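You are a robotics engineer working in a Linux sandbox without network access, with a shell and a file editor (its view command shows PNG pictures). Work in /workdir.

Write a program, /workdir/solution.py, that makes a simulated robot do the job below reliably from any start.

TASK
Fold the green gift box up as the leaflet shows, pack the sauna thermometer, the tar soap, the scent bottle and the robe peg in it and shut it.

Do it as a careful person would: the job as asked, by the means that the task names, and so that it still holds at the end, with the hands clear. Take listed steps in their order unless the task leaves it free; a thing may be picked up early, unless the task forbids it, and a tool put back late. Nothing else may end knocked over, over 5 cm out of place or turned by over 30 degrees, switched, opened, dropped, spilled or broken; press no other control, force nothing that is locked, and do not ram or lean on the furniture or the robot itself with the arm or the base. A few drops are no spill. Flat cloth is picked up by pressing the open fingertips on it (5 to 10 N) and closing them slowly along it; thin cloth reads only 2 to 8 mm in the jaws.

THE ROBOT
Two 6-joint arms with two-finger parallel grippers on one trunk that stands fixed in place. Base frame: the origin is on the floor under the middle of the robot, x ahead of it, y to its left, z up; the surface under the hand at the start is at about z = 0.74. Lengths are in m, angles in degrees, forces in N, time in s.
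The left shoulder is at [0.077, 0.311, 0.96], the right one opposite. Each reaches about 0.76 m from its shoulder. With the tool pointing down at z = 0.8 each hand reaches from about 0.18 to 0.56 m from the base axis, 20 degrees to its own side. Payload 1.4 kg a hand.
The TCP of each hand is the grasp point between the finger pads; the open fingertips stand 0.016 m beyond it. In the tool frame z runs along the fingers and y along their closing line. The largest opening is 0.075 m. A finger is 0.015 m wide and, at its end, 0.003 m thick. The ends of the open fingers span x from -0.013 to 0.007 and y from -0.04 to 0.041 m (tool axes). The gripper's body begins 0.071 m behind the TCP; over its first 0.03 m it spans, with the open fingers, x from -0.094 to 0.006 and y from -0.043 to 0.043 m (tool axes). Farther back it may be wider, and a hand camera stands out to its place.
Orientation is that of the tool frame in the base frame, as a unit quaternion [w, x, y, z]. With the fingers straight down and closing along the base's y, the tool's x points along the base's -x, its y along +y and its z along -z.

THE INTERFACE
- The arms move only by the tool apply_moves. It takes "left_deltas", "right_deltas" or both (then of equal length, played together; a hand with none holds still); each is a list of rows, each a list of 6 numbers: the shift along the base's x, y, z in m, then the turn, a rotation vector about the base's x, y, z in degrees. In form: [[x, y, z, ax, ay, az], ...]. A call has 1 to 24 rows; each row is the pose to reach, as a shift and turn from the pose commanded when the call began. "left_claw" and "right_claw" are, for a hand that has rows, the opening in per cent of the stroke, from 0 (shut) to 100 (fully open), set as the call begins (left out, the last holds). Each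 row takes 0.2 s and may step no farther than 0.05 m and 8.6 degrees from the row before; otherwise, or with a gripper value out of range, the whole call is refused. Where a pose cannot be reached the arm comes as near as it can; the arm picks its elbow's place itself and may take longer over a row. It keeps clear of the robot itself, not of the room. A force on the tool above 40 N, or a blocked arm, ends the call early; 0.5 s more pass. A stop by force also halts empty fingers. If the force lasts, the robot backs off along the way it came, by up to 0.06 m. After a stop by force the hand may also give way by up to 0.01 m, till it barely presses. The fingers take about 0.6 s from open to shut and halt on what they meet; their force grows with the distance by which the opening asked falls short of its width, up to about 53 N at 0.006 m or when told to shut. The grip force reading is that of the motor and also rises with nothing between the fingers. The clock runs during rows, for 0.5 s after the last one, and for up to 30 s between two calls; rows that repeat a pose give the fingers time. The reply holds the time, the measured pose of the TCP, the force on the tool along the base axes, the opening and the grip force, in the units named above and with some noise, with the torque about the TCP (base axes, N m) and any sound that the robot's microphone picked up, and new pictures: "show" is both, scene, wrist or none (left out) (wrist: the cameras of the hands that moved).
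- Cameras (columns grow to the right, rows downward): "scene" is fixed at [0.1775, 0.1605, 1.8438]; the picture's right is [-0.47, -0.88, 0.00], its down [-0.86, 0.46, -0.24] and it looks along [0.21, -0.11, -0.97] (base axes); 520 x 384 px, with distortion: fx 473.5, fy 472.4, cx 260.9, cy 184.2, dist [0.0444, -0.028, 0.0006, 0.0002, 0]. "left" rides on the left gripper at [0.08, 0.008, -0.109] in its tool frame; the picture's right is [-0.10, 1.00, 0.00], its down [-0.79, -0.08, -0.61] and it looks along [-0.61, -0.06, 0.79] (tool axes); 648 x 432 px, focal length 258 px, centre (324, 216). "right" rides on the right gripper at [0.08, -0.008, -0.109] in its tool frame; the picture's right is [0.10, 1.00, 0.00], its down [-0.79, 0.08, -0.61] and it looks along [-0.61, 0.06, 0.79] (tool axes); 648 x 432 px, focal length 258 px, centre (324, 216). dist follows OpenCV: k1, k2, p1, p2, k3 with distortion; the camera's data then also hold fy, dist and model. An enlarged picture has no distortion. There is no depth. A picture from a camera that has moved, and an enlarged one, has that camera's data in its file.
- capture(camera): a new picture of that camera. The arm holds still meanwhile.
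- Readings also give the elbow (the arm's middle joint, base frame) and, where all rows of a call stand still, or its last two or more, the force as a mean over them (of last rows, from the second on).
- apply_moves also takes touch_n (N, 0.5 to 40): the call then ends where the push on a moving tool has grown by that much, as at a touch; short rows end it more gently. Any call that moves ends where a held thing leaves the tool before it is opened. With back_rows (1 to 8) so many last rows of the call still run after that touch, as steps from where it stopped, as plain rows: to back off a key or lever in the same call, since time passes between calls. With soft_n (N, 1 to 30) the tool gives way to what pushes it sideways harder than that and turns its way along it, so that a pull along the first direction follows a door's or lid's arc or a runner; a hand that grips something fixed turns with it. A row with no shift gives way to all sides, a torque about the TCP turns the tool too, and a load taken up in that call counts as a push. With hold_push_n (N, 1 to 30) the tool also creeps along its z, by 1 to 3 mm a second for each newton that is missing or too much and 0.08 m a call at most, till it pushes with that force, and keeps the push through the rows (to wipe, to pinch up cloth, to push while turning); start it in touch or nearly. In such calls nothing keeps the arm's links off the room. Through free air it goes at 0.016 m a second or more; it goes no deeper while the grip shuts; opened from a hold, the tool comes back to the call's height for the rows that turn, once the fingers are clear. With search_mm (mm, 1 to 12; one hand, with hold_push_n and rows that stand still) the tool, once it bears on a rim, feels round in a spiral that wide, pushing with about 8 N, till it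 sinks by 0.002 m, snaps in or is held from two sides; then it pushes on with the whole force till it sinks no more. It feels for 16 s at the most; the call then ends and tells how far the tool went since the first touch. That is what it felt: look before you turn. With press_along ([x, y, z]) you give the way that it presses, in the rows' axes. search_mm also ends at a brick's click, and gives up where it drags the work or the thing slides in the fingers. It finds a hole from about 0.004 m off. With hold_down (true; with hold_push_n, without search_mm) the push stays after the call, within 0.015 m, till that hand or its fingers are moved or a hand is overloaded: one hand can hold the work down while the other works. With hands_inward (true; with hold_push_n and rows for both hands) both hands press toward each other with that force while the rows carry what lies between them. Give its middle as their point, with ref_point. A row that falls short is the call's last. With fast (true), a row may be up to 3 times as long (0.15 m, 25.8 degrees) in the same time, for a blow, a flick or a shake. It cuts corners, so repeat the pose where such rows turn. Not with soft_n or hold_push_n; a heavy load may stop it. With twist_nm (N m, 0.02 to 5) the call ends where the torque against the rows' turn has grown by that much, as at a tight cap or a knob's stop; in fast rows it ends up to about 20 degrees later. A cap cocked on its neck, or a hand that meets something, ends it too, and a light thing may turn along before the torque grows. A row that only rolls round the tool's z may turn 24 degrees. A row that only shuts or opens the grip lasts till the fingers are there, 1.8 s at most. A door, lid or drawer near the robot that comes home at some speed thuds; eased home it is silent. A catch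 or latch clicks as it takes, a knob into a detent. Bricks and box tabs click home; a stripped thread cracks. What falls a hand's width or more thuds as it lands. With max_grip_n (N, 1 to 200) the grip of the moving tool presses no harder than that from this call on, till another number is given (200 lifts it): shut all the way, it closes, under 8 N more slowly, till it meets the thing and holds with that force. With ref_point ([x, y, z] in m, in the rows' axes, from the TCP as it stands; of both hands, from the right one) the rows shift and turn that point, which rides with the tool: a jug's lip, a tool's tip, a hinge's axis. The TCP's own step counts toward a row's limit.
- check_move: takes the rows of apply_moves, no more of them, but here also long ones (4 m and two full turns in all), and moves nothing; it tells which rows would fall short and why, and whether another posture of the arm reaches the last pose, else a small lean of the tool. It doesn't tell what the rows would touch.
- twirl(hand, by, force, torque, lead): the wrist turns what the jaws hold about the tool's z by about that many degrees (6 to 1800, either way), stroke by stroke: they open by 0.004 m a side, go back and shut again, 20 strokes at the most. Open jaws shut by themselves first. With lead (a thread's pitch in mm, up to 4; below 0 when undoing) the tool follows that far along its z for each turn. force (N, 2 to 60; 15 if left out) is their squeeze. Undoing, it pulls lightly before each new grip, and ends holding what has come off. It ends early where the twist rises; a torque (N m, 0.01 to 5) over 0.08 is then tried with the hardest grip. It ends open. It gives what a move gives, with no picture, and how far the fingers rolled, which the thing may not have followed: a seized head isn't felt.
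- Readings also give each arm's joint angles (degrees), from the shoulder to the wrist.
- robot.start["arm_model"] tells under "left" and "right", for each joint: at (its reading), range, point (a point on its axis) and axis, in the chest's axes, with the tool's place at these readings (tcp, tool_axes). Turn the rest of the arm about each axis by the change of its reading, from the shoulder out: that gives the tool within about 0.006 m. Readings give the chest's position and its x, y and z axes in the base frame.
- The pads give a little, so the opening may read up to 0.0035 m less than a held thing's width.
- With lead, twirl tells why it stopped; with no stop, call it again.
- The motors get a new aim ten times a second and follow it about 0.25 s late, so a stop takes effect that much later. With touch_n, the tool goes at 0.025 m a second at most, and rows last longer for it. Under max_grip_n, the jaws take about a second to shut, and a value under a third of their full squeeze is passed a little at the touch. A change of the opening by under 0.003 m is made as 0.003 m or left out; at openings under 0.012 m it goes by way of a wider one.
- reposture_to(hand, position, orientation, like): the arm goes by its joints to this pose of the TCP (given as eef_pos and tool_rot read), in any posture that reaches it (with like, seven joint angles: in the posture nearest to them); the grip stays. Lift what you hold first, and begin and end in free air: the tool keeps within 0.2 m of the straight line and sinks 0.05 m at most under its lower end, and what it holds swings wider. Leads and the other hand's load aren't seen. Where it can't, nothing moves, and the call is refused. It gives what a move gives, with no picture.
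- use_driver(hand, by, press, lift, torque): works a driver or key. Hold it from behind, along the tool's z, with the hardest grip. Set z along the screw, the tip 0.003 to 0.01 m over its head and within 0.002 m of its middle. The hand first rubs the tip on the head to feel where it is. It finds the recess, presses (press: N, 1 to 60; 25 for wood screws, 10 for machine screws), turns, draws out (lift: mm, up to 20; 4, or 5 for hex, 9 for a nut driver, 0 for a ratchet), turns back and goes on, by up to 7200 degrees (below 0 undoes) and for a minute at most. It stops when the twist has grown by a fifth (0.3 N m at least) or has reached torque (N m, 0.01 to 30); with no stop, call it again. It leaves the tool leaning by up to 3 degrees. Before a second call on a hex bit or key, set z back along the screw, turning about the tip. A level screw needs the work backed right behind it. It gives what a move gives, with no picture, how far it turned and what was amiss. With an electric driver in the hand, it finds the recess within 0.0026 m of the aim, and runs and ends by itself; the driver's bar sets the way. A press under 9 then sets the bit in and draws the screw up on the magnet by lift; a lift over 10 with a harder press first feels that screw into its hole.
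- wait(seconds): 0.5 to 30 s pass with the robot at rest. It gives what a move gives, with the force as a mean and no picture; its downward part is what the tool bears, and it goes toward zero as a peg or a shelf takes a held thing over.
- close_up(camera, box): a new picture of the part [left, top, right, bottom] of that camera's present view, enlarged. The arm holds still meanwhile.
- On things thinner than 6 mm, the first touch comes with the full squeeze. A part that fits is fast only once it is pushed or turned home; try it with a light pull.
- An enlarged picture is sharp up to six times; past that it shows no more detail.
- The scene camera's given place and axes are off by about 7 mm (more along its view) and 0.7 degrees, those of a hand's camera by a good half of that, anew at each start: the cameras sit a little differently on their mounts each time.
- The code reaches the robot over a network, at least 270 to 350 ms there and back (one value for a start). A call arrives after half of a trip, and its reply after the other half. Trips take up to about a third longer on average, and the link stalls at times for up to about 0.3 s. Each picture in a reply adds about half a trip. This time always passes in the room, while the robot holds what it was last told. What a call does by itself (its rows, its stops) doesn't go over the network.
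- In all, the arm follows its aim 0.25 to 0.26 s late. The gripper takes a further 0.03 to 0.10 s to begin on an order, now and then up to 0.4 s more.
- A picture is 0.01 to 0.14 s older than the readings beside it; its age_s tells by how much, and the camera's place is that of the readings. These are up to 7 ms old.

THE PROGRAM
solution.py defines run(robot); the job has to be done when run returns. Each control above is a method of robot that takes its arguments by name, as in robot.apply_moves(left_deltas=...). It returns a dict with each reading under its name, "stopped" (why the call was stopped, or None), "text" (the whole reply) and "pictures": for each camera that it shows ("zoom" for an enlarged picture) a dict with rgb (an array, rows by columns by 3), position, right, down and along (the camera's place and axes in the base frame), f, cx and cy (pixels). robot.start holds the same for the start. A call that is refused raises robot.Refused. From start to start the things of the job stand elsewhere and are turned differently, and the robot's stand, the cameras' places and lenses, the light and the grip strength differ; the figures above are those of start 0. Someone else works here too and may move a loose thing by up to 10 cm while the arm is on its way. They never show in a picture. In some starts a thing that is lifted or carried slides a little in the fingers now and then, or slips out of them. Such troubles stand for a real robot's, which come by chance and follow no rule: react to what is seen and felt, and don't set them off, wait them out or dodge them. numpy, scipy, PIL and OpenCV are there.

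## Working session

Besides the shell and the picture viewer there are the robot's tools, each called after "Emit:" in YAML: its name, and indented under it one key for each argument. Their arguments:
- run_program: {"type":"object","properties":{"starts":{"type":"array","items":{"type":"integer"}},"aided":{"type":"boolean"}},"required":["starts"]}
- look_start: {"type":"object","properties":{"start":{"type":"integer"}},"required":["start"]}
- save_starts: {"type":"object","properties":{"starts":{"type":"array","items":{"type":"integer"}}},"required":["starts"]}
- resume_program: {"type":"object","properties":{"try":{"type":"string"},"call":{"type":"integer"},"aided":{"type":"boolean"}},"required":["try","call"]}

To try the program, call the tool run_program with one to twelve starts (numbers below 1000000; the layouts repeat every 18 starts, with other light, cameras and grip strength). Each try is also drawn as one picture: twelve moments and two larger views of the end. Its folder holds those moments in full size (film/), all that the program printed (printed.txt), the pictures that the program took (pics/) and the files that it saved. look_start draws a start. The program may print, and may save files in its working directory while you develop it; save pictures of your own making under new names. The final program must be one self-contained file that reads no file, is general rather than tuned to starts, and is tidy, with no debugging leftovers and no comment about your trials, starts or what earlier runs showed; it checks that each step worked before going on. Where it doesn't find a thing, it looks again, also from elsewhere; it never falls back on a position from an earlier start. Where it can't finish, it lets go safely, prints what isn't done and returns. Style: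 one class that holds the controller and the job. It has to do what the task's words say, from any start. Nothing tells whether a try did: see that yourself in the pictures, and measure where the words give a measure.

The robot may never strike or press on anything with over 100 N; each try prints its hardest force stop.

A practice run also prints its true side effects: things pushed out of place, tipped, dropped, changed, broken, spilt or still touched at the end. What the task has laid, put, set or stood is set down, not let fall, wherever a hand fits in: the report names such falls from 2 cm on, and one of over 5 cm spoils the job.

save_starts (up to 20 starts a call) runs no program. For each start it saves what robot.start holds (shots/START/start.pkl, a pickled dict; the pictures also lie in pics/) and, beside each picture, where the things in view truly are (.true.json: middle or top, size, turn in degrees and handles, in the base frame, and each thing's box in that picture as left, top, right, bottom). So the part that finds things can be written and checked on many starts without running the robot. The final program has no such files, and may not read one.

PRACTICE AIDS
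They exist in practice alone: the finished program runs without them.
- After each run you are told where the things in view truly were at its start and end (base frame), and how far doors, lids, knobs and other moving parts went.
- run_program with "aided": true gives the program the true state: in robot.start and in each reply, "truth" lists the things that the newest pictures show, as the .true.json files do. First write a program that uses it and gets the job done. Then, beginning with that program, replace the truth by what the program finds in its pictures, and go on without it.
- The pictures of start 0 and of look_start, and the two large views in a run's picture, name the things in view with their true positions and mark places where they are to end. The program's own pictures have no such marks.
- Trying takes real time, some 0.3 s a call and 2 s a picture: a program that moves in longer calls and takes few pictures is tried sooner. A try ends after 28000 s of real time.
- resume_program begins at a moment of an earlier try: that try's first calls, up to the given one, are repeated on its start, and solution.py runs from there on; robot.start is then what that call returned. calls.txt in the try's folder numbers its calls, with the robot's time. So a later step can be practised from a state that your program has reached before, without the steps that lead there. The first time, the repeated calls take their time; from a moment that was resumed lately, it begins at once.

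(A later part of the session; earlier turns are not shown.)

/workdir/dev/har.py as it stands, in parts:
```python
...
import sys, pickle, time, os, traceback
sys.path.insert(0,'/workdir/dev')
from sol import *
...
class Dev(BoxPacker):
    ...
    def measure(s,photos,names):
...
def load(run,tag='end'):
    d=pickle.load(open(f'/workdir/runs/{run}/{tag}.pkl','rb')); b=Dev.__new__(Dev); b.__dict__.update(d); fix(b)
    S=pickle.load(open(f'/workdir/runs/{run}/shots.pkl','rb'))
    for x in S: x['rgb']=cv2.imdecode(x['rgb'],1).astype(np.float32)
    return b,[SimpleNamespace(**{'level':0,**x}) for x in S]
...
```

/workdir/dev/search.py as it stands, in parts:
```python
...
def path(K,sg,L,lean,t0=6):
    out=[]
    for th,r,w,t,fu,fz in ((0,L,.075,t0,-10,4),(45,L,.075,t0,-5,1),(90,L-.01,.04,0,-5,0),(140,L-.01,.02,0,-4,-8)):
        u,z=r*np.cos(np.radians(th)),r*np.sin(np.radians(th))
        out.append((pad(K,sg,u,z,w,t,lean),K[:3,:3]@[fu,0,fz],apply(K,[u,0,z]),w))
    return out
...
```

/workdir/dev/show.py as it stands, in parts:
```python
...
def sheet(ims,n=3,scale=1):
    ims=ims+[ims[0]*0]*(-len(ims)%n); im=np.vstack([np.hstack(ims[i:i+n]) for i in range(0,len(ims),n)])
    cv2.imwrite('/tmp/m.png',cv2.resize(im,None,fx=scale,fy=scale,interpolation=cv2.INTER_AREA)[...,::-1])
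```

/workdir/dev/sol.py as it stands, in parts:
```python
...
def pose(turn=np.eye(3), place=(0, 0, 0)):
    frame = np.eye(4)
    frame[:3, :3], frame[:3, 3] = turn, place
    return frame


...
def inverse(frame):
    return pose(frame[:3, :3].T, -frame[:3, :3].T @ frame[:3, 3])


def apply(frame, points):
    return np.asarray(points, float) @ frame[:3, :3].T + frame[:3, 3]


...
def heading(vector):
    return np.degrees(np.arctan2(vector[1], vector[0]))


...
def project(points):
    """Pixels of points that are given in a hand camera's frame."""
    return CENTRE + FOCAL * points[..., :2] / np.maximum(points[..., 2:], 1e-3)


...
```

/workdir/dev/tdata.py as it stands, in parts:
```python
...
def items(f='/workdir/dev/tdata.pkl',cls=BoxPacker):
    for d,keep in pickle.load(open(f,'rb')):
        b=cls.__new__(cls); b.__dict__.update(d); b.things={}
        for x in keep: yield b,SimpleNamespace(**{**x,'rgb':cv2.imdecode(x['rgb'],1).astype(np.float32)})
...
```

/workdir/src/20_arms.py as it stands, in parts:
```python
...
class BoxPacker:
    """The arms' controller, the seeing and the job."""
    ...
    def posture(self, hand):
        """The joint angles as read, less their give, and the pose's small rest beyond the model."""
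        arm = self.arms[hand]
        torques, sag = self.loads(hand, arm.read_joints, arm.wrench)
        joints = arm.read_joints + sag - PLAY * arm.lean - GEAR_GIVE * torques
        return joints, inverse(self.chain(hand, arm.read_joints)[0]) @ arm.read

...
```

```bash
cd /workdir; cat src/30_see.py
```

```text
    # ------------------------------------------------------------------ seeing the box

    @staticmethod
    def drawn(view, angles):
        """The mask of the box's green faces in a picture; view is the box frame in the camera's frame."""
        mask, frames = np.zeros((432, 648), np.uint8), list(panel_frames(angles).values())[1:]
        for number in np.argsort([frame[2] @ [*face.mean(0), 1] for frame, (face, _) in zip(frames, POLYGONS)]):
            frame, (face, cuts) = view @ frames[number], POLYGONS[number]
            for corners, colour in ((cuts, 0), (face[None] + Z * CARD * (frame[:3, 2] @ frame[:3, 3] < 0), 1)):
                pixels = np.clip(project(apply(frame, corners)) - .5, -4000, 4000) * 8
                cv2.fillPoly(mask, pixels.astype(np.int32), colour, shift=3)
        return mask

    @staticmethod
    def rim_pixels(view, angles, numbers, points):
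        """Pixels of points on numbered panels, on the faces that are turned to the camera."""
        frames = (view @ np.array(list(panel_frames(angles).values())[1:]))[numbers]
        facing = (frames[:, :3, 2] * frames[:, :3, 3]).sum(1, keepdims=True) < 0
        return project((frames[:, :3, :3] @ (points + facing * Z * CARD)[..., None])[..., 0] + frames[:, :3, 3])

    def outline(self, view, angles):
        """The rim points that lie on the box's outline in a picture, their pixels and outward normals."""
        mask, pixels = self.drawn(view, angles), self.rim_pixels(view, angles, RIM_PANEL, RIM)
        way = self.rim_pixels(view, angles, RIM_PANEL, RIM + RIM_WAY * .001) - pixels
        normals = way[:, ::-1] * [1, -1] / (np.linalg.norm(way, axis=1, keepdims=True) + 1e-9)
        steps = np.array([2.5, 4, 6])[:, None] * normals[:, None]
        ahead, behind = (~sample(mask, pixels[:, None] + sign * steps).any(1) for sign in (1, -1))
        normals[behind] *= -1
        keep = (ahead != behind) & in_picture(pixels) & (np.linalg.norm(way, axis=1) > .15)
        return RIM_PANEL[keep], RIM[keep], pixels[keep], normals[keep]

    @staticmethod
    def edge_strengths(photo, pixels, normals, steps):
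        """How sharply green card gives way to table at each step along the normals."""
        if not hasattr(photo, 'green'):
            photo.green = cv2.GaussianBlur(greenness(photo.rgb), (0, 0), .7)
            photo.red = cv2.GaussianBlur(photo.rgb[..., 0] - photo.rgb[..., 1], (0, 0), .6)
        spots = pixels[:, None] + normals[:, None] * steps[:, None]
        out = normals[:, None]
        rise = sample(photo.red, spots + out) - sample(photo.red, spots - out)
        card = sample(photo.green, spots - 3 * out) > .06
        table = sample(photo.green, spots + 3 * out) < -.02
        return rise * (card & table & in_picture(spots + 3 * out, 1))

    def fit(self, photos, scene, spread, most):
        """Fits the box's outline to photos.

        scene maps the unknowns, which are zero to within spread, to the box frame in each camera's frame
        and to the creases' angles. The outline may be off by most pixels. Gives the unknowns, their
        covariance and the number of points that fit.
        """
        values = np.zeros(len(spread))
        for reach in (reach for reach in (60, 45, 30, 20, 12, 8, 5, 3, 3) if reach <= most):
            views, angles = scene(values)
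            matches = []
            for photo, view in zip(photos, views):
                numbers, points, pixels, normals = self.outline(view, angles)
                steps = np.arange(-reach, reach + .1, .5)
                strength = (self.edge_strengths(photo, pixels, normals, steps) if len(points)
                            else np.zeros((0, len(steps))))
                best = np.clip(strength.argmax(1), 1, len(steps) - 2)
                low, peak, high = (strength[np.arange(len(best)), best + index] for index in (-1, 0, 1))
                offset = steps[best] + np.clip((low - high) / np.minimum(low - 2 * peak + high, -1e-6), -1, 1) / 4
                matches.append([part[peak > 8] for part in (numbers, points, pixels + normals * offset[:, None],
                                                            normals)])

            def misses(guess):
                views, angles = scene(guess)
                return np.concatenate([((target - self.rim_pixels(view, angles, numbers, points)) * normals).sum(1)
                                       for view, (numbers, points, target, normals) in zip(views, matches)])

            miss = misses(values)
            slopes = np.array([(miss - misses(values + step)) * 100 for step in np.diag(spread) / 100]).T
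            for _ in range(4):
                weight = 1 / (1 + (miss / max(.6, reach / 5)) ** 2)
                normal = slopes.T @ (slopes * weight[:, None]) + np.eye(len(spread))
                values = values + spread * np.linalg.solve(normal, slopes.T @ (weight * miss) - values / spread)
                miss = misses(values)
        return values, np.linalg.inv(normal) * np.outer(spread, spread), int((np.abs(miss) < 1).sum())

    def fit_blank(self, photo, box, most=60):
        """Finds the flat blank in the camera's own frame; gives the number of points that fit."""
        guess = inverse(self.camera(photo)) @ box

        def scene(values):
            return [pose(rotation(values[3:]), values[:3]) @ guess], {}

        values, photo.doubt, count = self.fit([photo], scene, np.repeat([.02, 6], 3), most)
        photo.view = scene(values)[0][0]
        return count

    def from_above(self, photo, image, height=0):
        """An image of a photo's size laid out on the table, and which cells it shows."""
        points = apply(inverse(self.camera(photo)), GRID + Z * height)
        pixels = np.clip(project(points), -99, 999)
        free = sample(self.unhidden(photo), pixels) > 0
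        return sample(image, pixels), in_picture(pixels) & free & (points[..., 2] > .05)

    def steep(self, photo):
        """The cells on which a photo looks down steeply."""
        eye = self.camera(photo)[:3, 3]
        return eye[2] - TABLE > .48 * np.linalg.norm(eye - GRID, axis=2)

    def unhidden(self, photo):
        """The mask of the pixels that the hand's own gripper leaves free."""
        if not hasattr(photo, 'free'):
            photo.free = np.ones((432, 648), np.uint8)
            photo.free[305:, 185:490] = 0
            for side in (-1, 1):
                finger = [(x, side * (photo.width / 2 + y), TIP[2, 3] - depth)
                          for depth, thick in ((-.003, .006), (.03, .014), (.05, .024), (.075, .03))
                          for x in (.009, -.009 - 1.2 * depth) for y in (-.003, thick)]
                corners = project(apply(inverse(self.arms[photo.hand].mount), finger))
                cv2.fillConvexPoly(photo.free, cv2.convexHull(corners.astype(np.int32)), 0)
        return photo.free

    def share(self, photos, colour, height=0):
        """For each cell, in what share of the photos it shows a colour, and in how many it is seen."""
        votes = views = 0
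        for photo in photos:
            green, warm = greenness(photo.rgb), warmth(photo.rgb)
            shows = {'green': green > .08, 'white': (np.abs(green) < .08) & (warm < .075),
                     'table': (green < -.015) & (green > -.13) & (warm > .085)}[colour]
            shows, seen = self.from_above(photo, shows.astype(np.float32), height)
            votes, views = votes + shows * seen, views + seen
        return (votes / (views + .5)).astype(np.float32), views

    def find_leaflet(self, photos):
        """The leaflet's frame, or None."""
        rows = [(self.share(photos, colour, apply(LEAFLET_LEAN, [0, 0, up])[2])[0],
                 apply(LEAFLET_LEAN, [[0, y, up] for y in places]) + X * ahead)
                for (ahead, up), colour, places in LEAFLET_ROWS]
        found, best = None, .4 * sum(len(points) for _, points in rows)
        for yaw in np.arange(-90, 91, 1.5):
            score = 0
            for image, points in rows:
                for down, right in apply(pose(rotation(Z * yaw)), points)[:, :2] / CELL:
                    score = score + cv2.warpAffine(image, np.array([[1, 0, -right], [0, 1, -down]]), (400, 250))
            if score.max() > best:
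                found, best = on_table(*GRID.reshape(-1, 3)[score.argmax(), :2], yaw) @ LEAFLET_LEAN, score.max()
        return found

    def map_table(self, photos):
        """Notes for each cell how far it is from anything that is neither table nor the blank."""
        for photo in photos:
            self.bare |= (self.share([photo], 'table')[0] > .4) & self.steep(photo)
        blank = cv2.dilate(self.footprint(self.first_box, {}), np.ones((7, 7)))
        table = ndimage.binary_closing(self.bare | (blank > 0), iterations=2)
        labels = ndimage.label(ndimage.binary_opening(table, iterations=3))[0]
        table = labels == labels[cells(self.first_box[:3, 3])]
        if self.leaflet is not None:
            behind = apply(LEAFLET_LEAN @ inverse(self.leaflet), GRID)
            table &= (behind[..., 0] < 0) | (np.abs(behind[..., 1]) > LEAFLET[1, 1])
        self.room = ndimage.distance_transform_edt(np.pad(ndimage.binary_fill_holes(table), 1))[1:-1, 1:-1] * CELL

    @staticmethod
    def footprint(box, angles, names=PANELS):
        """The cells of the table that these panels cover."""
        mask = np.zeros(GRID.shape[:2], np.uint8)
        frames = panel_frames(angles)
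        for name in names:
            corners = apply(box @ frames[name], np.pad(PANELS[name].outline, ((0, 0), (0, 1))))
            cv2.fillPoly(mask, [np.round((corners - GRID[0, 0])[:, 1::-1] / CELL).astype(np.int32)], 1)
        return mask

    def survey(self, further=False):
        """Photos of the whole table from both hands; further ones are taken from elsewhere."""
        photos = []
        for x, y, yaw, tilt in SURVEYS[further]:
            goals = {hand: tool([x, y * side, TABLE + .26], yaw * side, tilt, yaw * side)
                     for hand, side in SIDE.items()}
            goals = {hand: goal if self.reaches(hand, goal) else self.rest(hand) for hand, goal in goals.items()}
            self.travel(goals, {L: 0, R: 0}, hold=2)
            photos += [self.photo(L), self.photo(R)]
        return photos

    def find_blank(self, photos):
        """The flat blank's pose, or None."""
        evidence = np.sign(self.share(photos, 'green')[0] - self.share(photos, 'table')[0])
        scores = []
        for yaw in range(0, 360, 4):
            mask = self.footprint(on_table(*GRID[125, 200, :2], yaw), {})[35:216, 110:291]
            score = cv2.filter2D(evidence, -1, 2. * mask - cv2.dilate(mask, np.ones((9, 9))))
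            scores.append((score.max() / mask.sum(), yaw, GRID.reshape(-1, 3)[score.argmax()]))
        best = max(scores, key=lambda entry: entry[0])
        other = max((entry for entry in scores if abs((entry[1] - best[1]) % 360 - 180) < 30),
                    key=lambda entry: entry[0])
        found, most = None, 150
        for _, yaw, place in (best, other):
            counts = [self.fit_blank(photo, on_table(*place[:2], yaw)) for photo in photos[:4]]
            if sum(counts) > most:
                most, photo = sum(counts), photos[np.argmax(counts)]
                box = self.camera(photo) @ photo.view
                found = on_table(*box[:2, 3], heading(box[:, 0]))
        return found

    # ------------------------------------------------------------------ calibration

    def sight_fingertips(self, hand):
        """Notes the directions in which the hand's camera sees its open fingertips."""
        arm = self.arms[hand]
        picture = self.robot.close_up(camera=arm.name, box=[216, 130, 432, 274])['pictures']['zoom']
        image = cv2.GaussianBlur(self.straightened(hand, picture), (0, 0), .75)
        centre = np.array([image.shape[1] - picture['cx'] if self.mirrored else picture['cx'], picture['cy']])
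        zoom = picture['f'] / FOCAL
        arm.apexes = np.array([(APEX + Y * arm.width / 2) * [1, side, 1] for side in (-1, 1)])
        arm.sights = []
        for column, row in centre + (project(apply(inverse(arm.mount), arm.apexes)) - CENTRE) * zoom:
            left, top = int(max(0, column - 24 * zoom)), int(max(0, row - 24 * zoom))
            window = image[top:int(row + 34 * zoom), left:int(column + 24 * zoom)]
            grey = (np.abs(greenness(window)) < .09) & (window[..., 1] < 1.45 * arm.white[1] + 12)
            labels = ndimage.label(ndimage.binary_opening(grey, np.ones((3, 3))))[0]
            rows, columns = np.nonzero(labels == np.bincount(labels[-1], labels[-1] > 0).argmax())
            apex = [left + columns[rows < rows.min() + 2.5 * zoom].mean() + .5, top + rows.min()]
            arm.sights.append((apex - centre) / zoom + CENTRE)

    def blank_photos(self, hand, count, chance):
        """Photos of the flat blank from varied postures of one arm."""
        photos, side = [], SIDE[hand]
        spots = (tool(apply(self.box, [0, y, .07]), -60 * side, tilt, -60 * side)
                 for tilt in (0, 20, 40) for y in (.07, .15, 0, .22, -.05, .28))
        self.travel({hand: next((spot for spot in spots if self.reaches(hand, spot, .03)), self.rest(hand))},
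                    {hand: STROKE}, hold=2)
        self.sight_fingertips(hand)
        for _ in range(3000):
            place = apply(self.box, chance.uniform([-.13, -.12, .07], [.13, .22, .13]))
            goal = tool(place, chance.uniform(-135, 45) * side, chance.uniform(0, 35), chance.uniform(0, 360))
            if place[1] * side < -.12 or not self.reaches(hand, goal, .035):
                continue
            view = inverse(goal @ inverse(TIP) @ self.arms[hand].mount) @ self.box
            pixels = self.outline(view, {})[2]
            if (pixels[:, 1] < 230).sum() < 170:
                continue
            if self.attempt(partial(self.travel, {hand: goal}, {hand: 0}, hold=2)):
                photos.append(self.photo(hand))
            if len(photos) == count:
                break
        self.park(hand)
        return photos

    def calibrate(self, photos, most):
        """Finds the joints' offsets, the cameras' mounts, the arms' bases and the blank's pose.

        Gives how many of the photos then agree.
        """
        box = self.box
        photos = [photo for photo in photos if self.fit_blank(photo, box, most) > 80]
        spread = np.r_[np.tile(np.repeat([2.5, .0045, .45, .005], [6, 3, 3, 3]), 2), .05, .05, 10]
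        least = np.diag(np.repeat([.0005, .09], 3) ** 2)
        whiten = [np.linalg.inv(np.linalg.cholesky(.3 * photo.doubt + least)) for photo in photos]

        def misses(scaled):
            values = scaled * spread
            self.box = box @ pose(rotation(Z * values[32]), (*values[30:32], 0))
            parts = [scaled]
            for hand, own in ((L, values[:15]), (R, values[15:30])):
                arm = self.arms[hand]
                arm.joints = arm.joints + own[:6] - arm.offset
                arm.offset, arm.base = own[:6], shift(*own[12:])
                arm.mount = MOUNT[hand] @ pose(rotation(own[9:12]), own[6:9])
                parts.append((project(apply(inverse(arm.mount), arm.apexes)) - arm.sights).ravel() / .26)
            for photo, weights in zip(photos, whiten):
                error = photo.view @ inverse(self.box) @ self.camera(photo)
                parts.append(weights @ np.r_[error[:3, 3], rotvec(error)])
            return np.concatenate(parts)

        def slopes(scaled):
            return np.array([misses(scaled + step) - misses(scaled - step) for step in np.eye(33) * .01]).T / .02

        best = least_squares(misses, np.zeros(33), slopes, loss='soft_l1', max_nfev=40)
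        errors = np.abs(misses(best.x)[41:]).reshape(-1, 6).max(1)
        return (errors < 10).sum()

    # ------------------------------------------------------------------ following the box

    def evidence(self, photo):
        """For each pixel, from 1 for green card to -1 for anything else; grippers count as 0."""
        green, dark = greenness(photo.rgb), photo.rgb[..., 1] < 1.6 * self.arms[photo.hand].white[1]
        gripper = (np.abs(green) < .05) & (warmth(photo.rgb) < .04) & dark
        green = np.clip((green - .04) / .06, -1, 1)
        grown = cv2.dilate(green, cv2.getStructuringElement(cv2.MORPH_CROSS, (3, 3)))
        return (green + grown) / 2 * self.unhidden(photo) * ~gripper

    def measure(self, photos, names):
        """Notes the box's pose and the angles of the named creases."""
        views = [inverse(self.camera(photo)) @ self.box for photo in photos]
        evidence = list(map(self.evidence, photos))
        first, ways = np.array([0., 0, 0] + [self.angles[name] for name in names]), np.eye(3 + len(names))
        trades = [ways[3 + names.index(PANELS[name].parent)] - 1.3 * way for name, way in zip(names, ways[3:])
                  if PANELS[name].parent in names and 'ear' not in name]

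        def state(values):
            move = pose(rotation(Z * values[2] / 2.5), (*values[:2] / 1000, 0))
            return move, {**self.angles, **dict(zip(names, values[3:]))}

        def cover(values):
            move, angles = state(values)
            return (sum(image[self.drawn(view @ move, angles) > 0].sum() for view, image in zip(views, evidence))
                    - 15 * np.sqrt(np.abs(values - first)).sum())

        def climb(values, steps, ways):
            best = cover(values)
            for step, way, sign in product(steps, ways, (1, -1)):
                while (better := cover(values + sign * step * way)) > best:
                    values, best = values + sign * step * way, better
            return values

        def scene(changes):
            move, angles = state(values + changes[:len(values)])
            slips = changes[len(values):].reshape(-1, 6)
            return [pose(rotation(slip[3:]), slip[:3]) @ view @ move for slip, view in zip(slips, views)], angles

        def scan(values, *groups):
            chosen = [np.isin(['x', 'y', 'yaw', *names], group) for group in groups]
            if np.sum(chosen) < sum(map(len, groups)):
                return values
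            angles = product(range(-48 * (groups[0][0] in EARS), 126, 6 * len(groups)), repeat=len(groups))
            return max([values] + [np.select(chosen, choice, values) for choice in angles], key=cover)

        def settle(values):
            for _ in range(2):
                values = climb(values, (24, 12, 6, 3), ways[:3])
                for groups in (*CHAINS, *([[name]] for name in names)):
                    values = scan(values, *groups)
                values = climb(values, (8, 4, 2), [*ways, *trades])
            return values

        starts = np.unique([first, *(scan(first, *groups) for groups in CHAINS)], axis=0)
        values = max(map(settle, starts), key=cover)
        spread = np.r_[np.full(len(values), 4.), np.tile(np.repeat([.0007, .15], 3), len(photos))]
        move, self.angles = state(values + self.fit(photos, scene, spread, 8)[0][:len(values)])
        self.box = self.box @ move

    def check_box(self, hand):
        """Makes sure that the box still lies where it was last seen."""
        before = self.box
        self.measure([self.photo(hand)], ())
        seen, self.box = self.box, before
        if apart(before, seen)[0] > .015:
            raise RuntimeError('the box is not where it was')

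    def observe(self):
        """Looks at the box with both hands and notes its pose and its creases' angles."""
        def view(hand, x, y, yaws):
            views = (self.over_box([x, y + out * SIDE[hand], up], -yaw * SIDE[hand])
                     for out in (0, .04, -.04, .08, .12) for up in (.17, .14) for yaw in yaws)
            return next((view for view in views if self.reaches(hand, view, .02)), self.rest(hand))

        upright, raised = self.angles['front wall'] > 70, 'lid' in self.loose
        ears = any(name in EARS for name in self.loose)
        self.travel({L: view(L, 0, -.04 if upright and not raised else -.12, (80, 50)),
                     R: view(R, 0, .34 if raised else .22 if ears else .26, (80, 50))},
                    dict.fromkeys(SIDE, 0 if ears else STROKE), hold=2)
        photos = [self.photo(L), self.photo(R)]
        if 'wall top' in self.loose:
            self.travel({L: view(L, .05, .01, (0, 20))}, hold=2)
            photos.append(self.photo(L))
        self.measure(photos, self.loose)
```

```bash
cd /workdir; cat > /tmp/a.py <<'E'
import sys,glob; sys.path.insert(0,'/workdir/dev')
from har import *
b,S=load('130_start327')
ims=[]
for n in (604,625,627,722,482,483):
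    x=[s for s in S if s.n==n][0]; im=np.clip(x.rgb,0,255).astype(np.uint8).copy()
    cv2.putText(im,f'{n} {x.hand}',(10,30),0,1,(255,0,0),2); ims.append(im)
m=np.vstack([np.hstack(ims[i:i+2]) for i in (0,2,4)])
cv2.imwrite('/tmp/m.png',m[...,::-1])
for x in S:
    if 370<x.n<640 and 'observe' in x.where:
        b.box=x.tbox; b.angles=dict(x.tangles); b.box=b.W@x.tbox
        t=b.box; b.measure([x],()) if 0 else BoxPacker.measure(b,[x],())
        d=inverse(t)@b.box; print(x.n,x.hand,(d[:2,3]*1000).round(1),round(heading(d[:,0]),1),x.posture[0].round())
E
python3 /tmp/a.py
```

```text
371 right [1.5 4.7] -0.1 [ -2.  18.  95.  66.  87. -84.]
373 left [-2.  0.] -0.2 [47. 50. 51. 76. 87. 56.]
379 left [-1.4  1.3] -0.1 [ 46.  51.  49.  78.  87. -25.]
380 right [1.2 5.2] -0.1 [ -2.  19.  95.  66.  87. -84.]
389 left [-0.2 -1. ] -0.1 [ 16.   8. 108.  63.  87. -63.]
390 right [-2.  2.] -0.1 [ 45.  30.  79.  71.  87. -28.]
399 left [-0.7 -1.1] -0.1 [ 15.   8. 108.  62.  87. -65.]
400 right [-2.2  2.4] -0.1 [ 46.  32.  76.  72.  87. -28.]
414 left [ 0.  -1.2] -0.0 [ 15.   7. 108.  63.  87. -65.]
415 right [-0.4  1.7] 0.0 [ 46.  31.  78.  72.  87. -27.]
424 left [-0.2 -0.4] -0.0 [ 22.  16.  98.  64.  87. -50.]
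425 right [-0.5  3.1] -0.1 [ 36.  32.  76.  72.  87. -45.]
434 left [-0.1 -0.7] -0.1 [ 22.  16.  99.  64.  87. -51.]
435 right [-0.6  2.5] -0.1 [ 36.  32.  77.  72.  87. -44.]
449 left [-0.5 -0.8] -0.1 [ 22.  15.  99.  64.  87. -50.]
450 right [-1.4  3.1] -0.1 [ 36.  32.  77.  72.  87. -44.]
459 left [-0.2 -1. ] -0.2 [ 22.  16.  99.  64.  87. -51.]
460 right [-1.   3.1] 0.0 [ 36.  31.  76.  72.  87. -44.]
472 left [-0.2 -1.1] -0.1 [ 22.  15.  98.  64.  87. -51.]
473 right [-0.8  2.3] 0.0 [ 37.  32.  76.  72.  87. -44.]
482 left [-0.7  0.1] -0.0 [ 45.  34.  72.  72.  87. -30.]
483 right [-1.1  3.5] 0.1 [ 13.   8. 107.  64.  87. -64.]
504 left [-1.6 -0.2] -0.0 [ 45.  34.  71.  73.  87. -30.]
505 right [-1.3  3.4] 0.0 [ 13.  10. 107.  64.  87. -64.]
522 left [-1.5  0.1] -0.0 [ 45.  35.  71.  72.  87. -30.]
523 right [-1.   3.8] 0.1 [ 13.  10. 107.  63.  87. -65.]
542 left [-1.8 -0.3] -0.0 [ 45.  35.  70.  73.  86. -30.]
543 right [-1.6  4. ] 0.0 [ 13.  10. 106.  64.  86. -65.]
580 left [-2.2 -0.9] 0.1 [ 45.  35.  70.  73.  86. -30.]
581 right [-1.5  3.9] 0.0 [ 13.  10. 107.  64.  86. -65.]
598 left [-2.4 -0. ] 0.0 [ 45.  35.  71.  73.  86. -30.]
599 right [-1.2  3.6] 0.0 [ 13.  10. 106.  64.  86. -65.]
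622 left [-1.4 -0.3] -0.0 [ 45.  36.  70.  73.  86. -30.]
623 right [-1.4  4.3] 0.0 [ 13.   9. 107.  63.  86. -65.]
```

View /tmp/m.png

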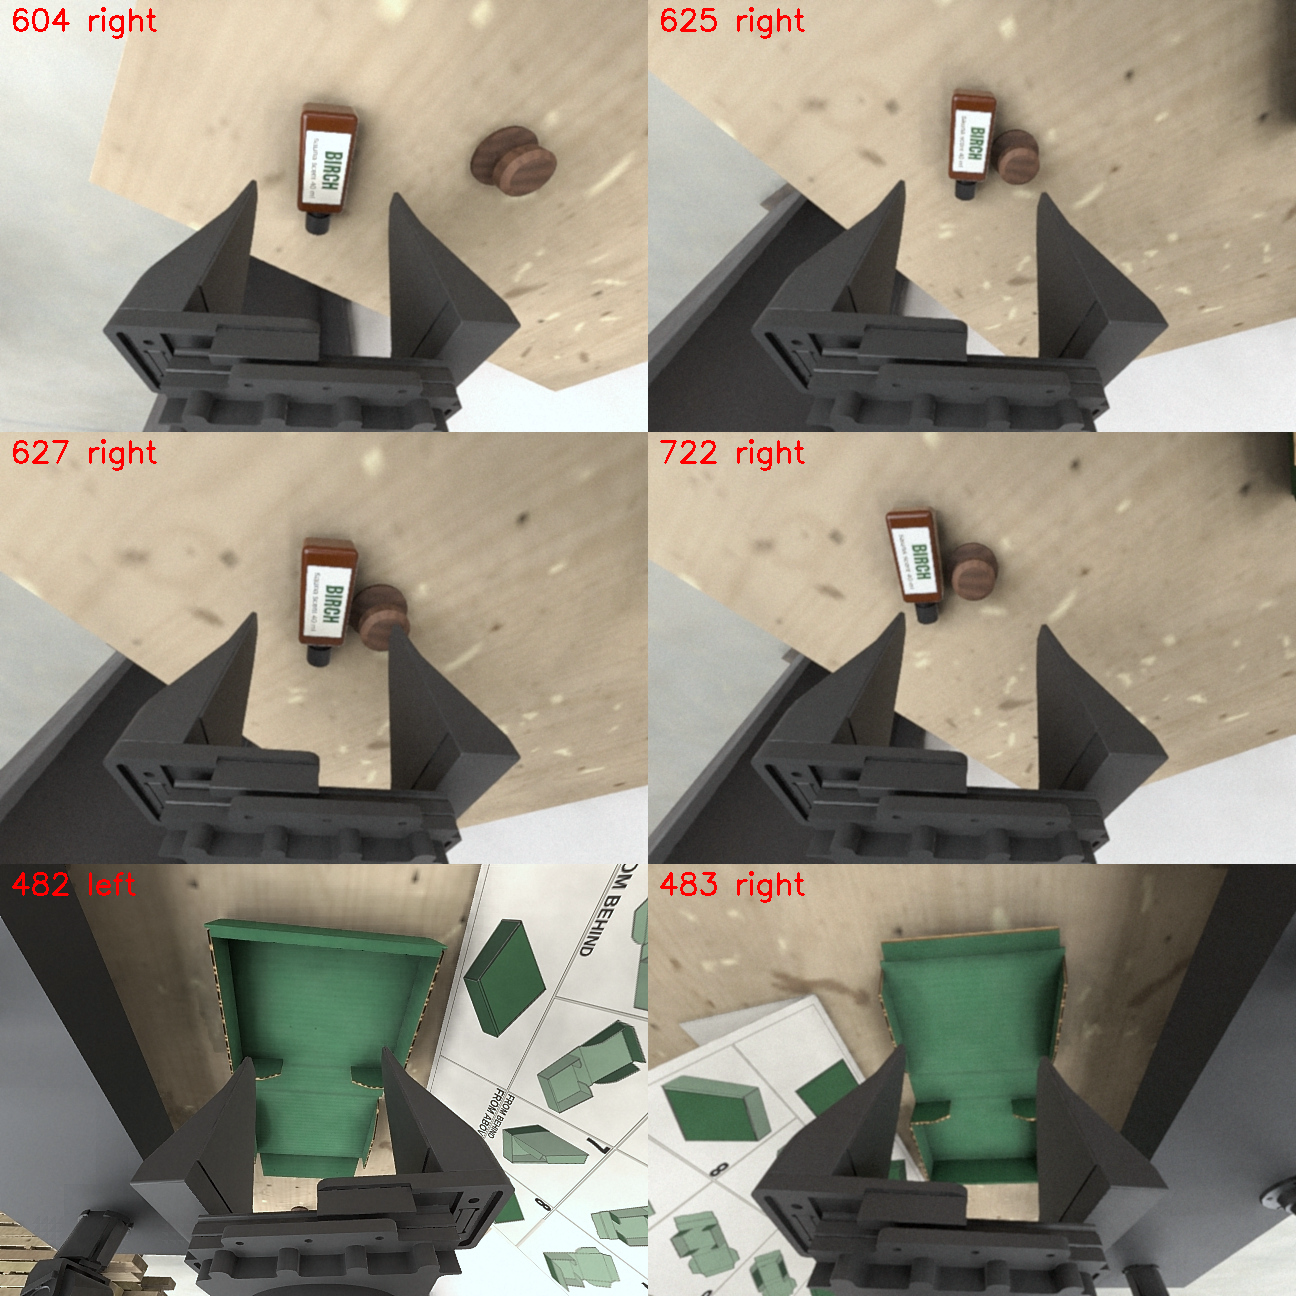

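```bash
cd /workdir; for d in runs/12[24789]_* runs/130_*; do a=$(grep -n "MARK s7" $d/log.txt | cut -d: -f1); [ -z "$a" ] && continue; echo $(basename $d) $(head -$a $d/log.txt | grep "seen" | tail -2 | sed 's/.* e\(-\?[0-9]*,-\?[0-9]*\),[^ ]*/\1/' | tr '\n' '|') "  lid:" $(a=$(grep -n "MARK s15" $d/log.txt | cut -d: -f1); head -${a:-1} $d/log.txt | grep seen | tail -1| sed 's/.* e\(-\?[0-9]*,-\?[0-9]*\),[^ ]*/\1/'); done
```

```text
122_start233 -1,3 front=90 wt=78(+7) iw=100|-0,3 |   lid: -1,3
122_start236 -1,0 front=89 wt=84(-22) iw=95(-4)|-1,-0 front=89(-10)|   lid: -1,1
122_start238 -1,2 front=90 wt=82(-21) iw=97(-5)|-0,1 |   lid: 0,1
122_start239 -1,0 front=89 wt=87(+9) iw=92|-0,1 |   lid: 0,-0
122_start240 -2,1 front=89 wt=83(-7) iw=96(-7)|-1,1 |   lid: -1,0
122_start241 -0,0 front=89 wt=89(-9) iw=90|1,1 |   lid: 1,0
122_start242 -1,0 front=89 wt=86(-24) iw=94(-8)|-0,1 |   lid: -0,0
122_start243 -2,1 front=90 wt=82(-8) iw=97(-9)|-0,1 |   lid: -1,1
122_start246 -0,1 front=89(-3) wt=88(+19) iw=91(-10)|1,1 front=89(-9)|   lid: 1,2
122_start248 -1,-1 front=89 wt=91(+7) iw=88|-0,-0 |   lid: -1,-1
124_start252 -1,1 front=89 wt=91(-12) iw=89|-1,1 |   lid: -1,0
124_start253 -1,-0 front=89 wt=85(+17) iw=94(-8)|-0,0 |   lid: -1,0
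124_start255 -0,2 front=90(-3) wt=83(+13) iw=96(-4)|1,2 |   lid: 0,1
124_start262 -1,0 front=89 wt=86(+13) iw=93(-4)|-1,0 |   lid: -1,-0
124_start263 -1,0 front=89 wt=90(-7) iw=89|-0,1 |   lid: -1,0
124_start265 -2,0 front=89 wt=91(-27) iw=88|-1,0 |   lid: -1,-0
124_start266 -1,-0 front=89 wt=90(+10) iw=89|-0,-1 front=89(-9)|   lid: -0,-1
124_start267 -0,1 front=89 wt=85(-11) iw=94(-5)|0,0 |   lid: -0,0
124_start268 -1,0 front=89 wt=89(-25) iw=90(-3)|-0,1 |   lid: -0,0
124_start269 -1,3 front=89(-3) wt=84(+14) iw=96(-5)|-1,4 |   lid: -1,3
127_start280 -2,1 front=89 wt=85(-24) iw=94|-1,1 |   lid: -1,0
127_start281 -1,1 front=89 wt=90(-28) iw=89|-0,1 |   lid: -1,0
127_start282 -0,1 front=89(-3) wt=89 iw=90(+7)|1,1 |   lid: 1,1
127_start283 -2,0 front=89 wt=91(-25) iw=88(+34)|-1,1 |   lid: -1,0
127_start284 -1,-0 front=89 wt=85(+24) iw=94(-16)|-1,0 |   lid: -1,-0
127_start285 -1,0 front=90 wt=82(+14) iw=96(-5)|0,-0 |   lid:
127_start286 -1,0 front=89 wt=86(+4) iw=93(+5)|0,0 |   lid: 1,0
127_start287 -1,3 front=89 wt=88(-3) iw=91(+13)|-1,3 |   lid: -2,4
127_start291 -0,2 front=89(-3) wt=86(+3) iw=93|1,2 |   lid: 0,1
127_start305 -1,1 front=90 wt=82(-61) iw=98(-9)|-1,3 |   lid: -1,3
128_start306 -1,1 front=89 wt=84(-5) iw=95(-5)|-0,1 |   lid: -0,-0
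128_start307 -0,0 front=89 wt=88(-23) iw=91(-4)|1,1 |   lid: 0,0
128_start308 -1,0 front=89 wt=91(-15) iw=88|-1,0 |   lid: -2,-1
128_start309 -1,3 front=89(-3) wt=84(+19) iw=95(-10)|0,3 |   lid: 0,1
128_start310 -1,1 front=89 wt=90(-11) iw=89|-0,1 |   lid: -0,0
128_start311 -1,0 front=89 wt=89(+7) iw=90|-1,1 |   lid: -1,-0
128_start312 -2,1 front=90 wt=82 iw=97(-5)|-2,1 |   lid: -1,1
128_start313 -1,0 front=89 wt=89(-22) iw=90|-0,0 |   lid: -0,-0
129_start314 -0,0 front=89 wt=89 iw=90(+9)|-0,1 |   lid: -1,1
129_start315 -1,1 front=89 wt=89(-25) iw=90(-3)|-1,1 |   lid: -1,1
129_start316 -1,0 front=89 wt=87(-23) iw=92(-7)|-0,0 |   lid: -1,0
129_start317 -1,1 front=89 wt=84(-11) iw=95(-7)|0,1 |   lid: -0,0
129_start318 -1,1 front=89 wt=88(+5) iw=91(+4)|0,2 |   lid: 0,2
129_start319 -2,0 front=89 wt=91(+16) iw=88(-7)|-1,1 front=89(-9)|   lid: -1,1
129_start320 -1,-0 front=89 wt=86(+14) iw=93(-5)|-1,-1 front=89(-8)|   lid: -1,-1
129_start321 -0,1 front=89 wt=83(-3) iw=96(-6)|-0,1 |   lid: 0,0
129_start322 -1,1 front=89 wt=91(-14) iw=88|0,0 |   lid: 1,0
129_start323 -1,1 front=90 wt=82(-61) iw=97(+22)|-0,3 |   lid: -0,3
130_start324 -1,1 front=89 wt=85(-10) iw=94(-6)|-1,1 |   lid:
130_start325 -1,0 wt=87(+18) iw=92(-9)|0,1 |   lid:
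130_start326 -1,0 front=89 wt=91(-13) iw=88|-0,0 |   lid:
130_start327 -0,3 front=89 wt=90(-6) iw=89(+16)|1,1 front=89(-16)|   lid:
130_start328 -1,0 front=89 wt=90(+10) iw=89|-0,1 |   lid: -1,0
130_start329 -1,1 front=89(-3) wt=90 iw=89(+7)|-0,1 |   lid: -0,1
130_start331 -0,1 front=89 wt=89(-25) iw=90(-3)|1,1 |   lid:
130_start332 -0,1 front=89 wt=90(-25) iw=89|-0,1 |   lid:
130_start333 -1,1 front=90 wt=78(-15) iw=102(-16)|-1,1 |   lid: -1,1
```

```bash
cd /workdir; grep -h "seen.* front=" runs/1[0-3]*/log.txt | sed 's/.*\(front=[^ ]*\)/\1/' | awk '{split($1,a,"[=(]"); if (a[2]>32 && a[2]<87) print}' | cut -c1-80 | head -40; echo; grep -h "seen.* front=" runs/1[0-3]*/log.txt | grep -o "front=\(8[7-9]\|9[0-9]\)[^ ]*" | sed 's/front=[0-9]*//' | sort | uniq -c | sort -k1 -n -r; grep -h "click" runs/129_start31[4-9]/log.txt | cut -c1-170
```

```text
front=50(-32) wt=47(-36) iw=41(-27)
front=50(-4) wt=47(-36) iw=41(-18)
front=52(-3) wt=17(+76) iw=27(+60)
front=50(-3) wt=29(+93) iw=2(+62)
front=51(-4) wt=29(+96) iw=2(+58)
front=50(+3) wt=37(-36) iw=3(+35)
front=39(-3) wt=30(+4)
front=50 wt=37(-11) iw=4(+14)
front=39(-5) wt=30(+5) iw=2(+4)
front=50 wt=50(-49) iw=4(+50)
front=50 wt=35(-19) iw=2(+20)

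     76 
      7 (-3)
      5 (-9)
      2 (-6)
      2 (-10)
      1 (-8)
      1 (-7)
      1 (-16)
[329 789s] TEXT ['heard: click, click'] rows 4 <genexpr>:1901>fold_front:1790>achieve:1909>act:1784>roll_front:1751>go_front:1655
[313 763s] TEXT ['heard: click, click'] rows 4 <genexpr>:1901>fold_front:1790>achieve:1909>act:1784>roll_front:1751>go_front:1655
[309 756s] TEXT ['heard: click, click'] rows 4 <genexpr>:1901>fold_front:1790>achieve:1909>act:1784>roll_front:1751>go_front:1655
[316 766s] TEXT ['heard: click, click'] rows 4 <genexpr>:1901>fold_front:1790>achieve:1909>act:1784>roll_front:1751>go_front:1655
[283 718s] TEXT ['heard: click, click'] rows 4 <genexpr>:1901>fold_front:1790>achieve:1909>act:1784>roll_front:1751>go_front:1655
[312 777s] TEXT ['heard: click, click'] rows 7 <genexpr>:1901>fold_front:1790>achieve:1909>act:1784>roll_front:1752>go_front:1655
```

```bash
cd /workdir; grep -H "TEXT.*left the tool" runs/*/log.txt | grep "carry" | sed 's/runs\///; s/\/log.txt//; s/; the commanded pose is now the measured one//; s/<genexpr>:[0-9]*>//; s/achieve:[0-9]*>//g; s/<lambda>:[0-9]*>//g; s/TEXT ..stopped in//; s/the held thing left the tool//' | cut -c1-200; echo; grep -H "DROP" runs/130*/log.txt | sed 's/runs\///; s/\/log.txt//' | cut -c1-200
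```

```text
096_start1:[112 269s]  row 11 (left hand): '] rows 20 clear_table:1244>bring:1221>carry:1187>travel:575
096_start1:[138 323s]  row 3 (left hand): '] rows 3 clear_table:1244>bring:1221>carry:1186
111_start184:[91 230s]  row 3 (left hand): '] rows 3 clear_table:1316>bring:1293>carry:1242
117_start215:[488 1184s]  row 3 (left hand): '] rows 3 pack:1391>bring:1355>carry:1303
117_start226:[407 988s]  row 5 (left hand): '] rows 5 pack:1391>bring:1355>carry:1303
117_start226:[459 1101s]  row 5 (right hand): '] rows 5 pack:1391>bring:1355>carry:1303
122_start242:[450 1088s]  row 5 (left hand): '] rows 5 pack:1433>bring:1396>carry:1337
122_start248:[436 1030s]  row 5 (left hand): '] rows 5 pack:1433>bring:1396>carry:1337
124_start263:[115 275s]  row 6 (left hand): '] rows 14 clear_table:1435>bring:1411>carry:1352>travel:661
124_start263:[132 310s]  row 7 (left hand): '] rows 9 clear_table:1435>bring:1411>carry:1352>travel:661
128_start307:[524 1200s]  row 1 (left hand): '] rows 14 pack:1461>bring:1420>carry:1361>travel:665
128_start309:[565 1324s]  row 5 (left hand): '] rows 5 pack:1461>bring:1420>carry:1360
128_start313:[87 233s]  row 7 (left hand): '] rows 14 clear_table:1444>bring:1420>carry:1361>travel:665
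128_start313:[104 267s]  row 1 (left hand): '] rows 14 clear_table:1444>bring:1420>carry:1361>travel:665
129_start314:[499 1178s]  row 5 (right hand): '] rows 5 pack:1461>bring:1420>carry:1360
129_start320:[518 1240s]  row 5 (right hand): '] rows 5 pack:1461>bring:1420>carry:1360
130_start325:[660 1521s]  row 1 (left hand): '] rows 19 pack:1461>bring:1420>carry:1361>travel:665
130_start327:[530 1301s]  row 5 (left hand): '] rows 5 pack:1461>bring:1420>carry:1360
130_start328:[486 1168s]  row 5 (left hand): '] rows 5 pack:1461>bring:1420>carry:1360
130_start328:[562 1342s]  row 8 (right hand): '] rows 8 pack:1461>bring:1420>carry:1361>travel:665

130_start324:[456 1083s] DROP sauna thermometer left row 7 of 27 from [-0.03  -0.36   0.075] to [-0.036 -0.358  0.012] tilt 0
130_start324:[497 1172s] DROP tar soap left row 7 of 28 from [-0.127 -0.298  0.075] to [-0.129 -0.295  0.012] tilt 0
130_start324:[537 1258s] DROP scent bottle right row 8 of 31 from [-0.037  0.408  0.072] to [-0.01   0.364  0.012] tilt 180
130_start324:[611 1416s] DROP robe peg right row 8 of 28 from [-0.08   0.302  0.086] to [-0.158  0.352  0.018] tilt 102
130_start325:[583 1350s] DROP sauna thermometer right row 5 of 33 from [0.018 0.501 0.072] to [0.011 0.5   0.012] tilt 0
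130_start325:[624 1440s] DROP tar soap right row 10 of 28 from [-0.12   0.308  0.075] to [-0.125  0.302  0.012] tilt 0
130_start325:[701 1609s] DROP scent bottle left row 9 of 36 from [-0.039 -0.353  0.072] to [-0.038 -0.34   0.012] tilt 0
130_start325:[761 1747s] DROP robe peg left row 6 of 22 from [-0.095 -0.29   0.083] to [-0.153 -0.316  0.015] tilt 180
130_start326:[494 1174s] DROP sauna thermometer left row 7 of 25 from [-0.099 -0.332  0.07 ] to [-0.105 -0.327  0.012] tilt 0
130_start326:[535 1263s] DROP tar soap left row 6 of 37 from [-0.031 -0.513  0.071] to [-0.035 -0.51   0.012] tilt 0
130_start326:[580 1362s] DROP scent bottle right row 10 of 31 from [-0.063  0.344  0.069] to [-0.056  0.342  0.012] tilt 0
130_start326:[636 1484s] DROP robe peg right row 4 of 28 from [-0.051  0.37   0.081] to [-0.076  0.317  0.019] tilt 159
130_start327:[493 1214s] DROP sauna thermometer left row 10 of 26 from [-0.081 -0.252  0.069] to [-0.086 -0.249  0.012] tilt 0
130_start327:[553 1348s] DROP tar soap left row 10 of 31 from [-0.05  -0.35   0.073] to [-0.054 -0.348  0.012] tilt 0
130_start327:[610 1482s] DROP scent bottle right row 5 of 34 from [0.049 0.521 0.072] to [0.043 0.518 0.012] tilt 0
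130_start328:[449 1081s] DROP sauna thermometer left row 5 of 25 from [-0.167 -0.331  0.071] to [-0.164 -0.329  0.012] tilt 0
130_start328:[508 1213s] DROP tar soap left row 10 of 26 from [-0.072 -0.242  0.075] to [-0.073 -0.238  0.012] tilt 0
130_start328:[636 1503s] DROP robe peg right row 10 of 37 from [-0.155  0.39   0.082] to [-0.16   0.39   0.015] tilt 0
130_start329:[433 1011s] DROP sauna thermometer left row 8 of 28 from [-0.135 -0.354  0.068] to [-0.14  -0.348  0.012] tilt 0
130_start329:[474 1101s] DROP tar soap left row 5 of 31 from [-0.024 -0.436  0.072] to [-0.03  -0.435  0.012] tilt 0
130_start329:[517 1198s] DROP scent bottle right row 4 of 26 from [0.024 0.393 0.072] to [0.02  0.394 0.012] tilt 0
130_start329:[557 1279s] DROP robe peg right row 4 of 28 from [-0.123  0.365  0.087] to [-0.162  0.359  0.015] tilt 0
130_start331:[438 1057s] DROP sauna thermometer left row 10 of 23 from [-0.105 -0.217  0.071] to [-0.109 -0.213  0.012] tilt 0
130_start331:[495 1192s] DROP tar soap left row 7 of 32 from [-0.027 -0.432  0.074] to [-0.032 -0.43   0.012] tilt 0
130_start331:[537 1285s] DROP scent bottle right row 6 of 29 from [-0.016  0.403  0.071] to [-0.015  0.4    0.012] tilt 0
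130_start331:[578 1371s] DROP robe peg right row 5 of 31 from [-0.114  0.388  0.084] to [-0.15   0.368  0.018] tilt 102
130_start332:[455 1080s] DROP sauna thermometer left row 5 of 28 from [-0.105 -0.387  0.07 ] to [-0.114 -0.386  0.012] tilt 0
130_start332:[495 1167s] DROP tar soap left row 9 of 34 from [-0.047 -0.426  0.073] to [-0.054 -0.422  0.012] tilt 0
130_start332:[555 1306s] DROP scent bottle right row 9 of 28 from [-0.109  0.269  0.073] to [-0.116  0.291  0.014] tilt 177
130_start332:[629 1467s] DROP robe peg right row 8 of 29 from [-0.036  0.336  0.087] to [0.    0.382 0.015] tilt 180
130_start333:[438 1020s] DROP sauna thermometer left row 7 of 22 from [-0.106 -0.275  0.069] to [-0.113 -0.274  0.012] tilt 0
130_start333:[479 1107s] DROP tar soap left row 5 of 31 from [ 0.001 -0.432  0.076] to [-0.002 -0.428  0.012] tilt 0
130_start333:[521 1194s] DROP scent bottle right row 6 of 37 from [-0.034  0.532  0.072] to [0.008 0.554 0.012] tilt 180
130_start333:[597 1354s] DROP robe peg right row 8 of 31 from [-0.079  0.356  0.082] to [-0.082  0.357  0.015] tilt 0
```

```bash
cd /workdir; for d in $(grep -l "TEXT.*left the tool.*carry" runs/*/log.txt); do echo "$(dirname $d | cut -c6-) L$(( $(dirname $d | sed 's/.*start//') % 18 )): $(grep "TEXT.*left the tool.*carry\|\] thing\|\] slip\|DROP" $d | awk '/ thing /&&!/TEXT/{n=($4=="r"||$4=="be")?$5:$4; next} /slip/{printf "%s ", n} /TEXT/{printf "[%s SLIP] ", n} /DROP/{printf "(%s drop) ", n}')"; done; ls -d runs/1[12][0-9]_* runs/130_* | wc -l
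```

```text
096_start1 L1: [soap SLIP] [soap SLIP] 
111_start184 L4: bottle soap [ometer SLIP] ometer ometer soap bottle peg 
117_start215 L17: peg bottle [ometer SLIP] 
117_start226 L10: soap ometer [ometer SLIP] ometer soap [bottle SLIP] bottle peg peg 
122_start242 L8: bottle ometer peg soap [ometer SLIP] ometer soap bottle peg 
122_start248 L14: soap ometer [soap SLIP] soap bottle peg 
124_start263 L11: bottle peg soap [ometer SLIP] [ometer SLIP] ometer ometer soap bottle peg 
128_start307 L1: peg soap ometer ometer [soap SLIP] soap bottle peg 
128_start309 L3: ometer soap peg bottle ometer [soap SLIP] soap bottle peg 
128_start313 L7: peg [soap SLIP] [soap SLIP] soap bottle ometer soap bottle peg 
129_start314 L8: bottle ometer peg soap ometer soap [bottle SLIP] bottle peg 
129_start320 L14: soap ometer soap [bottle SLIP] bottle bottle peg 
130_start325 L1: peg soap ometer (ometer drop) ometer (soap drop) [soap SLIP] soap (bottle drop) bottle (peg drop) 
130_start327 L3: ometer soap peg bottle (ometer drop) ometer [soap SLIP] (soap drop) soap (bottle drop) 
130_start328 L4: bottle soap ometer (ometer drop) ometer [soap SLIP] (soap drop) soap [bottle SLIP] (peg drop) peg 
99
```

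```bash
cd /workdir; cat > /tmp/a.py <<'E'
import sys,glob; sys.path.insert(0,'/workdir/dev')
from har import *
ims=[]
for run,name,n0 in (('324','scent bottle',537),('328','scent bottle',562),('332','scent bottle',555),('333','scent bottle',521),('324','robe peg',611),('325','robe peg',761),('326','robe peg',636),('331','robe peg',578),('332','robe peg',629)):
    b,S=load('130_start'+run)
    x=[s for s in S if s.n>n0 and 'look_at' in s.where][0]
    t=x.truth[name]; print(run,name,x.n,{k:v for k,v in t.items() if k not in('name',)})
    P=b.W@b.flip@pose(np.eye(3),t['centre'])@b.flip
    u,v=project(apply(inverse(x.cam),P[:3,3]))
    im=np.clip(x.rgb,0,255).astype(np.uint8)
    c=cv2.getRectSubPix(im,(200,200),(float(np.clip(u,0,648)),float(np.clip(v,0,432)))); c=cv2.resize(c,None,fx=2,fy=2)
    cv2.putText(c,f'{run} {t["tilt"]}',(10,30),0,1,(255,0,0),2); ims.append(c)
m=np.vstack([np.hstack(ims[i:i+3]) for i in (0,3,6)])
cv2.imwrite('/tmp/m.png',m[...,::-1])
E
python3 /tmp/a.py
```

```text
324 scent bottle 546 {'centre': [0.368, -0.358, 0.752], 'size': [0.087, 0.032, 0.024], 'yaw': -161.0, 'tilt': 180, 'foot_top_z': [0.74, 0.764]}
328 scent bottle 571 {'centre': [0.435, -0.422, 0.756], 'size': [0.087, 0.032, 0.024], 'yaw': -156.0, 'tilt': 90, 'foot_top_z': [0.74, 0.772]}
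332 scent bottle 564 {'centre': [0.456, -0.286, 0.754], 'size': [0.087, 0.032, 0.024], 'yaw': 153.0, 'tilt': 177, 'foot_top_z': [0.74, 0.769]}
333 scent bottle 530 {'centre': [0.34, -0.554, 0.752], 'size': [0.087, 0.032, 0.024], 'yaw': 41.0, 'tilt': 180, 'foot_top_z': [0.74, 0.764]}
324 robe peg 620 {'centre': [0.515, -0.344, 0.758], 'size': [0.042, 0.042, 0.031], 'yaw': -126.0, 'tilt': 102, 'foot_top_z': [0.726, 0.791]}
325 robe peg 770 {'centre': [0.507, -0.328, 0.755], 'size': [0.042, 0.042, 0.031], 'yaw': -141.0, 'tilt': 180, 'foot_top_z': [0.74, 0.771]}
326 robe peg 645 {'centre': [0.442, -0.305, 0.759], 'size': [0.042, 0.042, 0.031], 'yaw': 31.0, 'tilt': 159, 'foot_top_z': [0.734, 0.784]}
331 robe peg 587 {'centre': [0.509, -0.365, 0.758], 'size': [0.042, 0.042, 0.031], 'yaw': 117.0, 'tilt': 102, 'foot_top_z': [0.734, 0.782]}
332 robe peg 638 {'centre': [0.34, -0.378, 0.755], 'size': [0.042, 0.042, 0.031], 'yaw': 44.0, 'tilt': 180, 'foot_top_z': [0.74, 0.771]}
```

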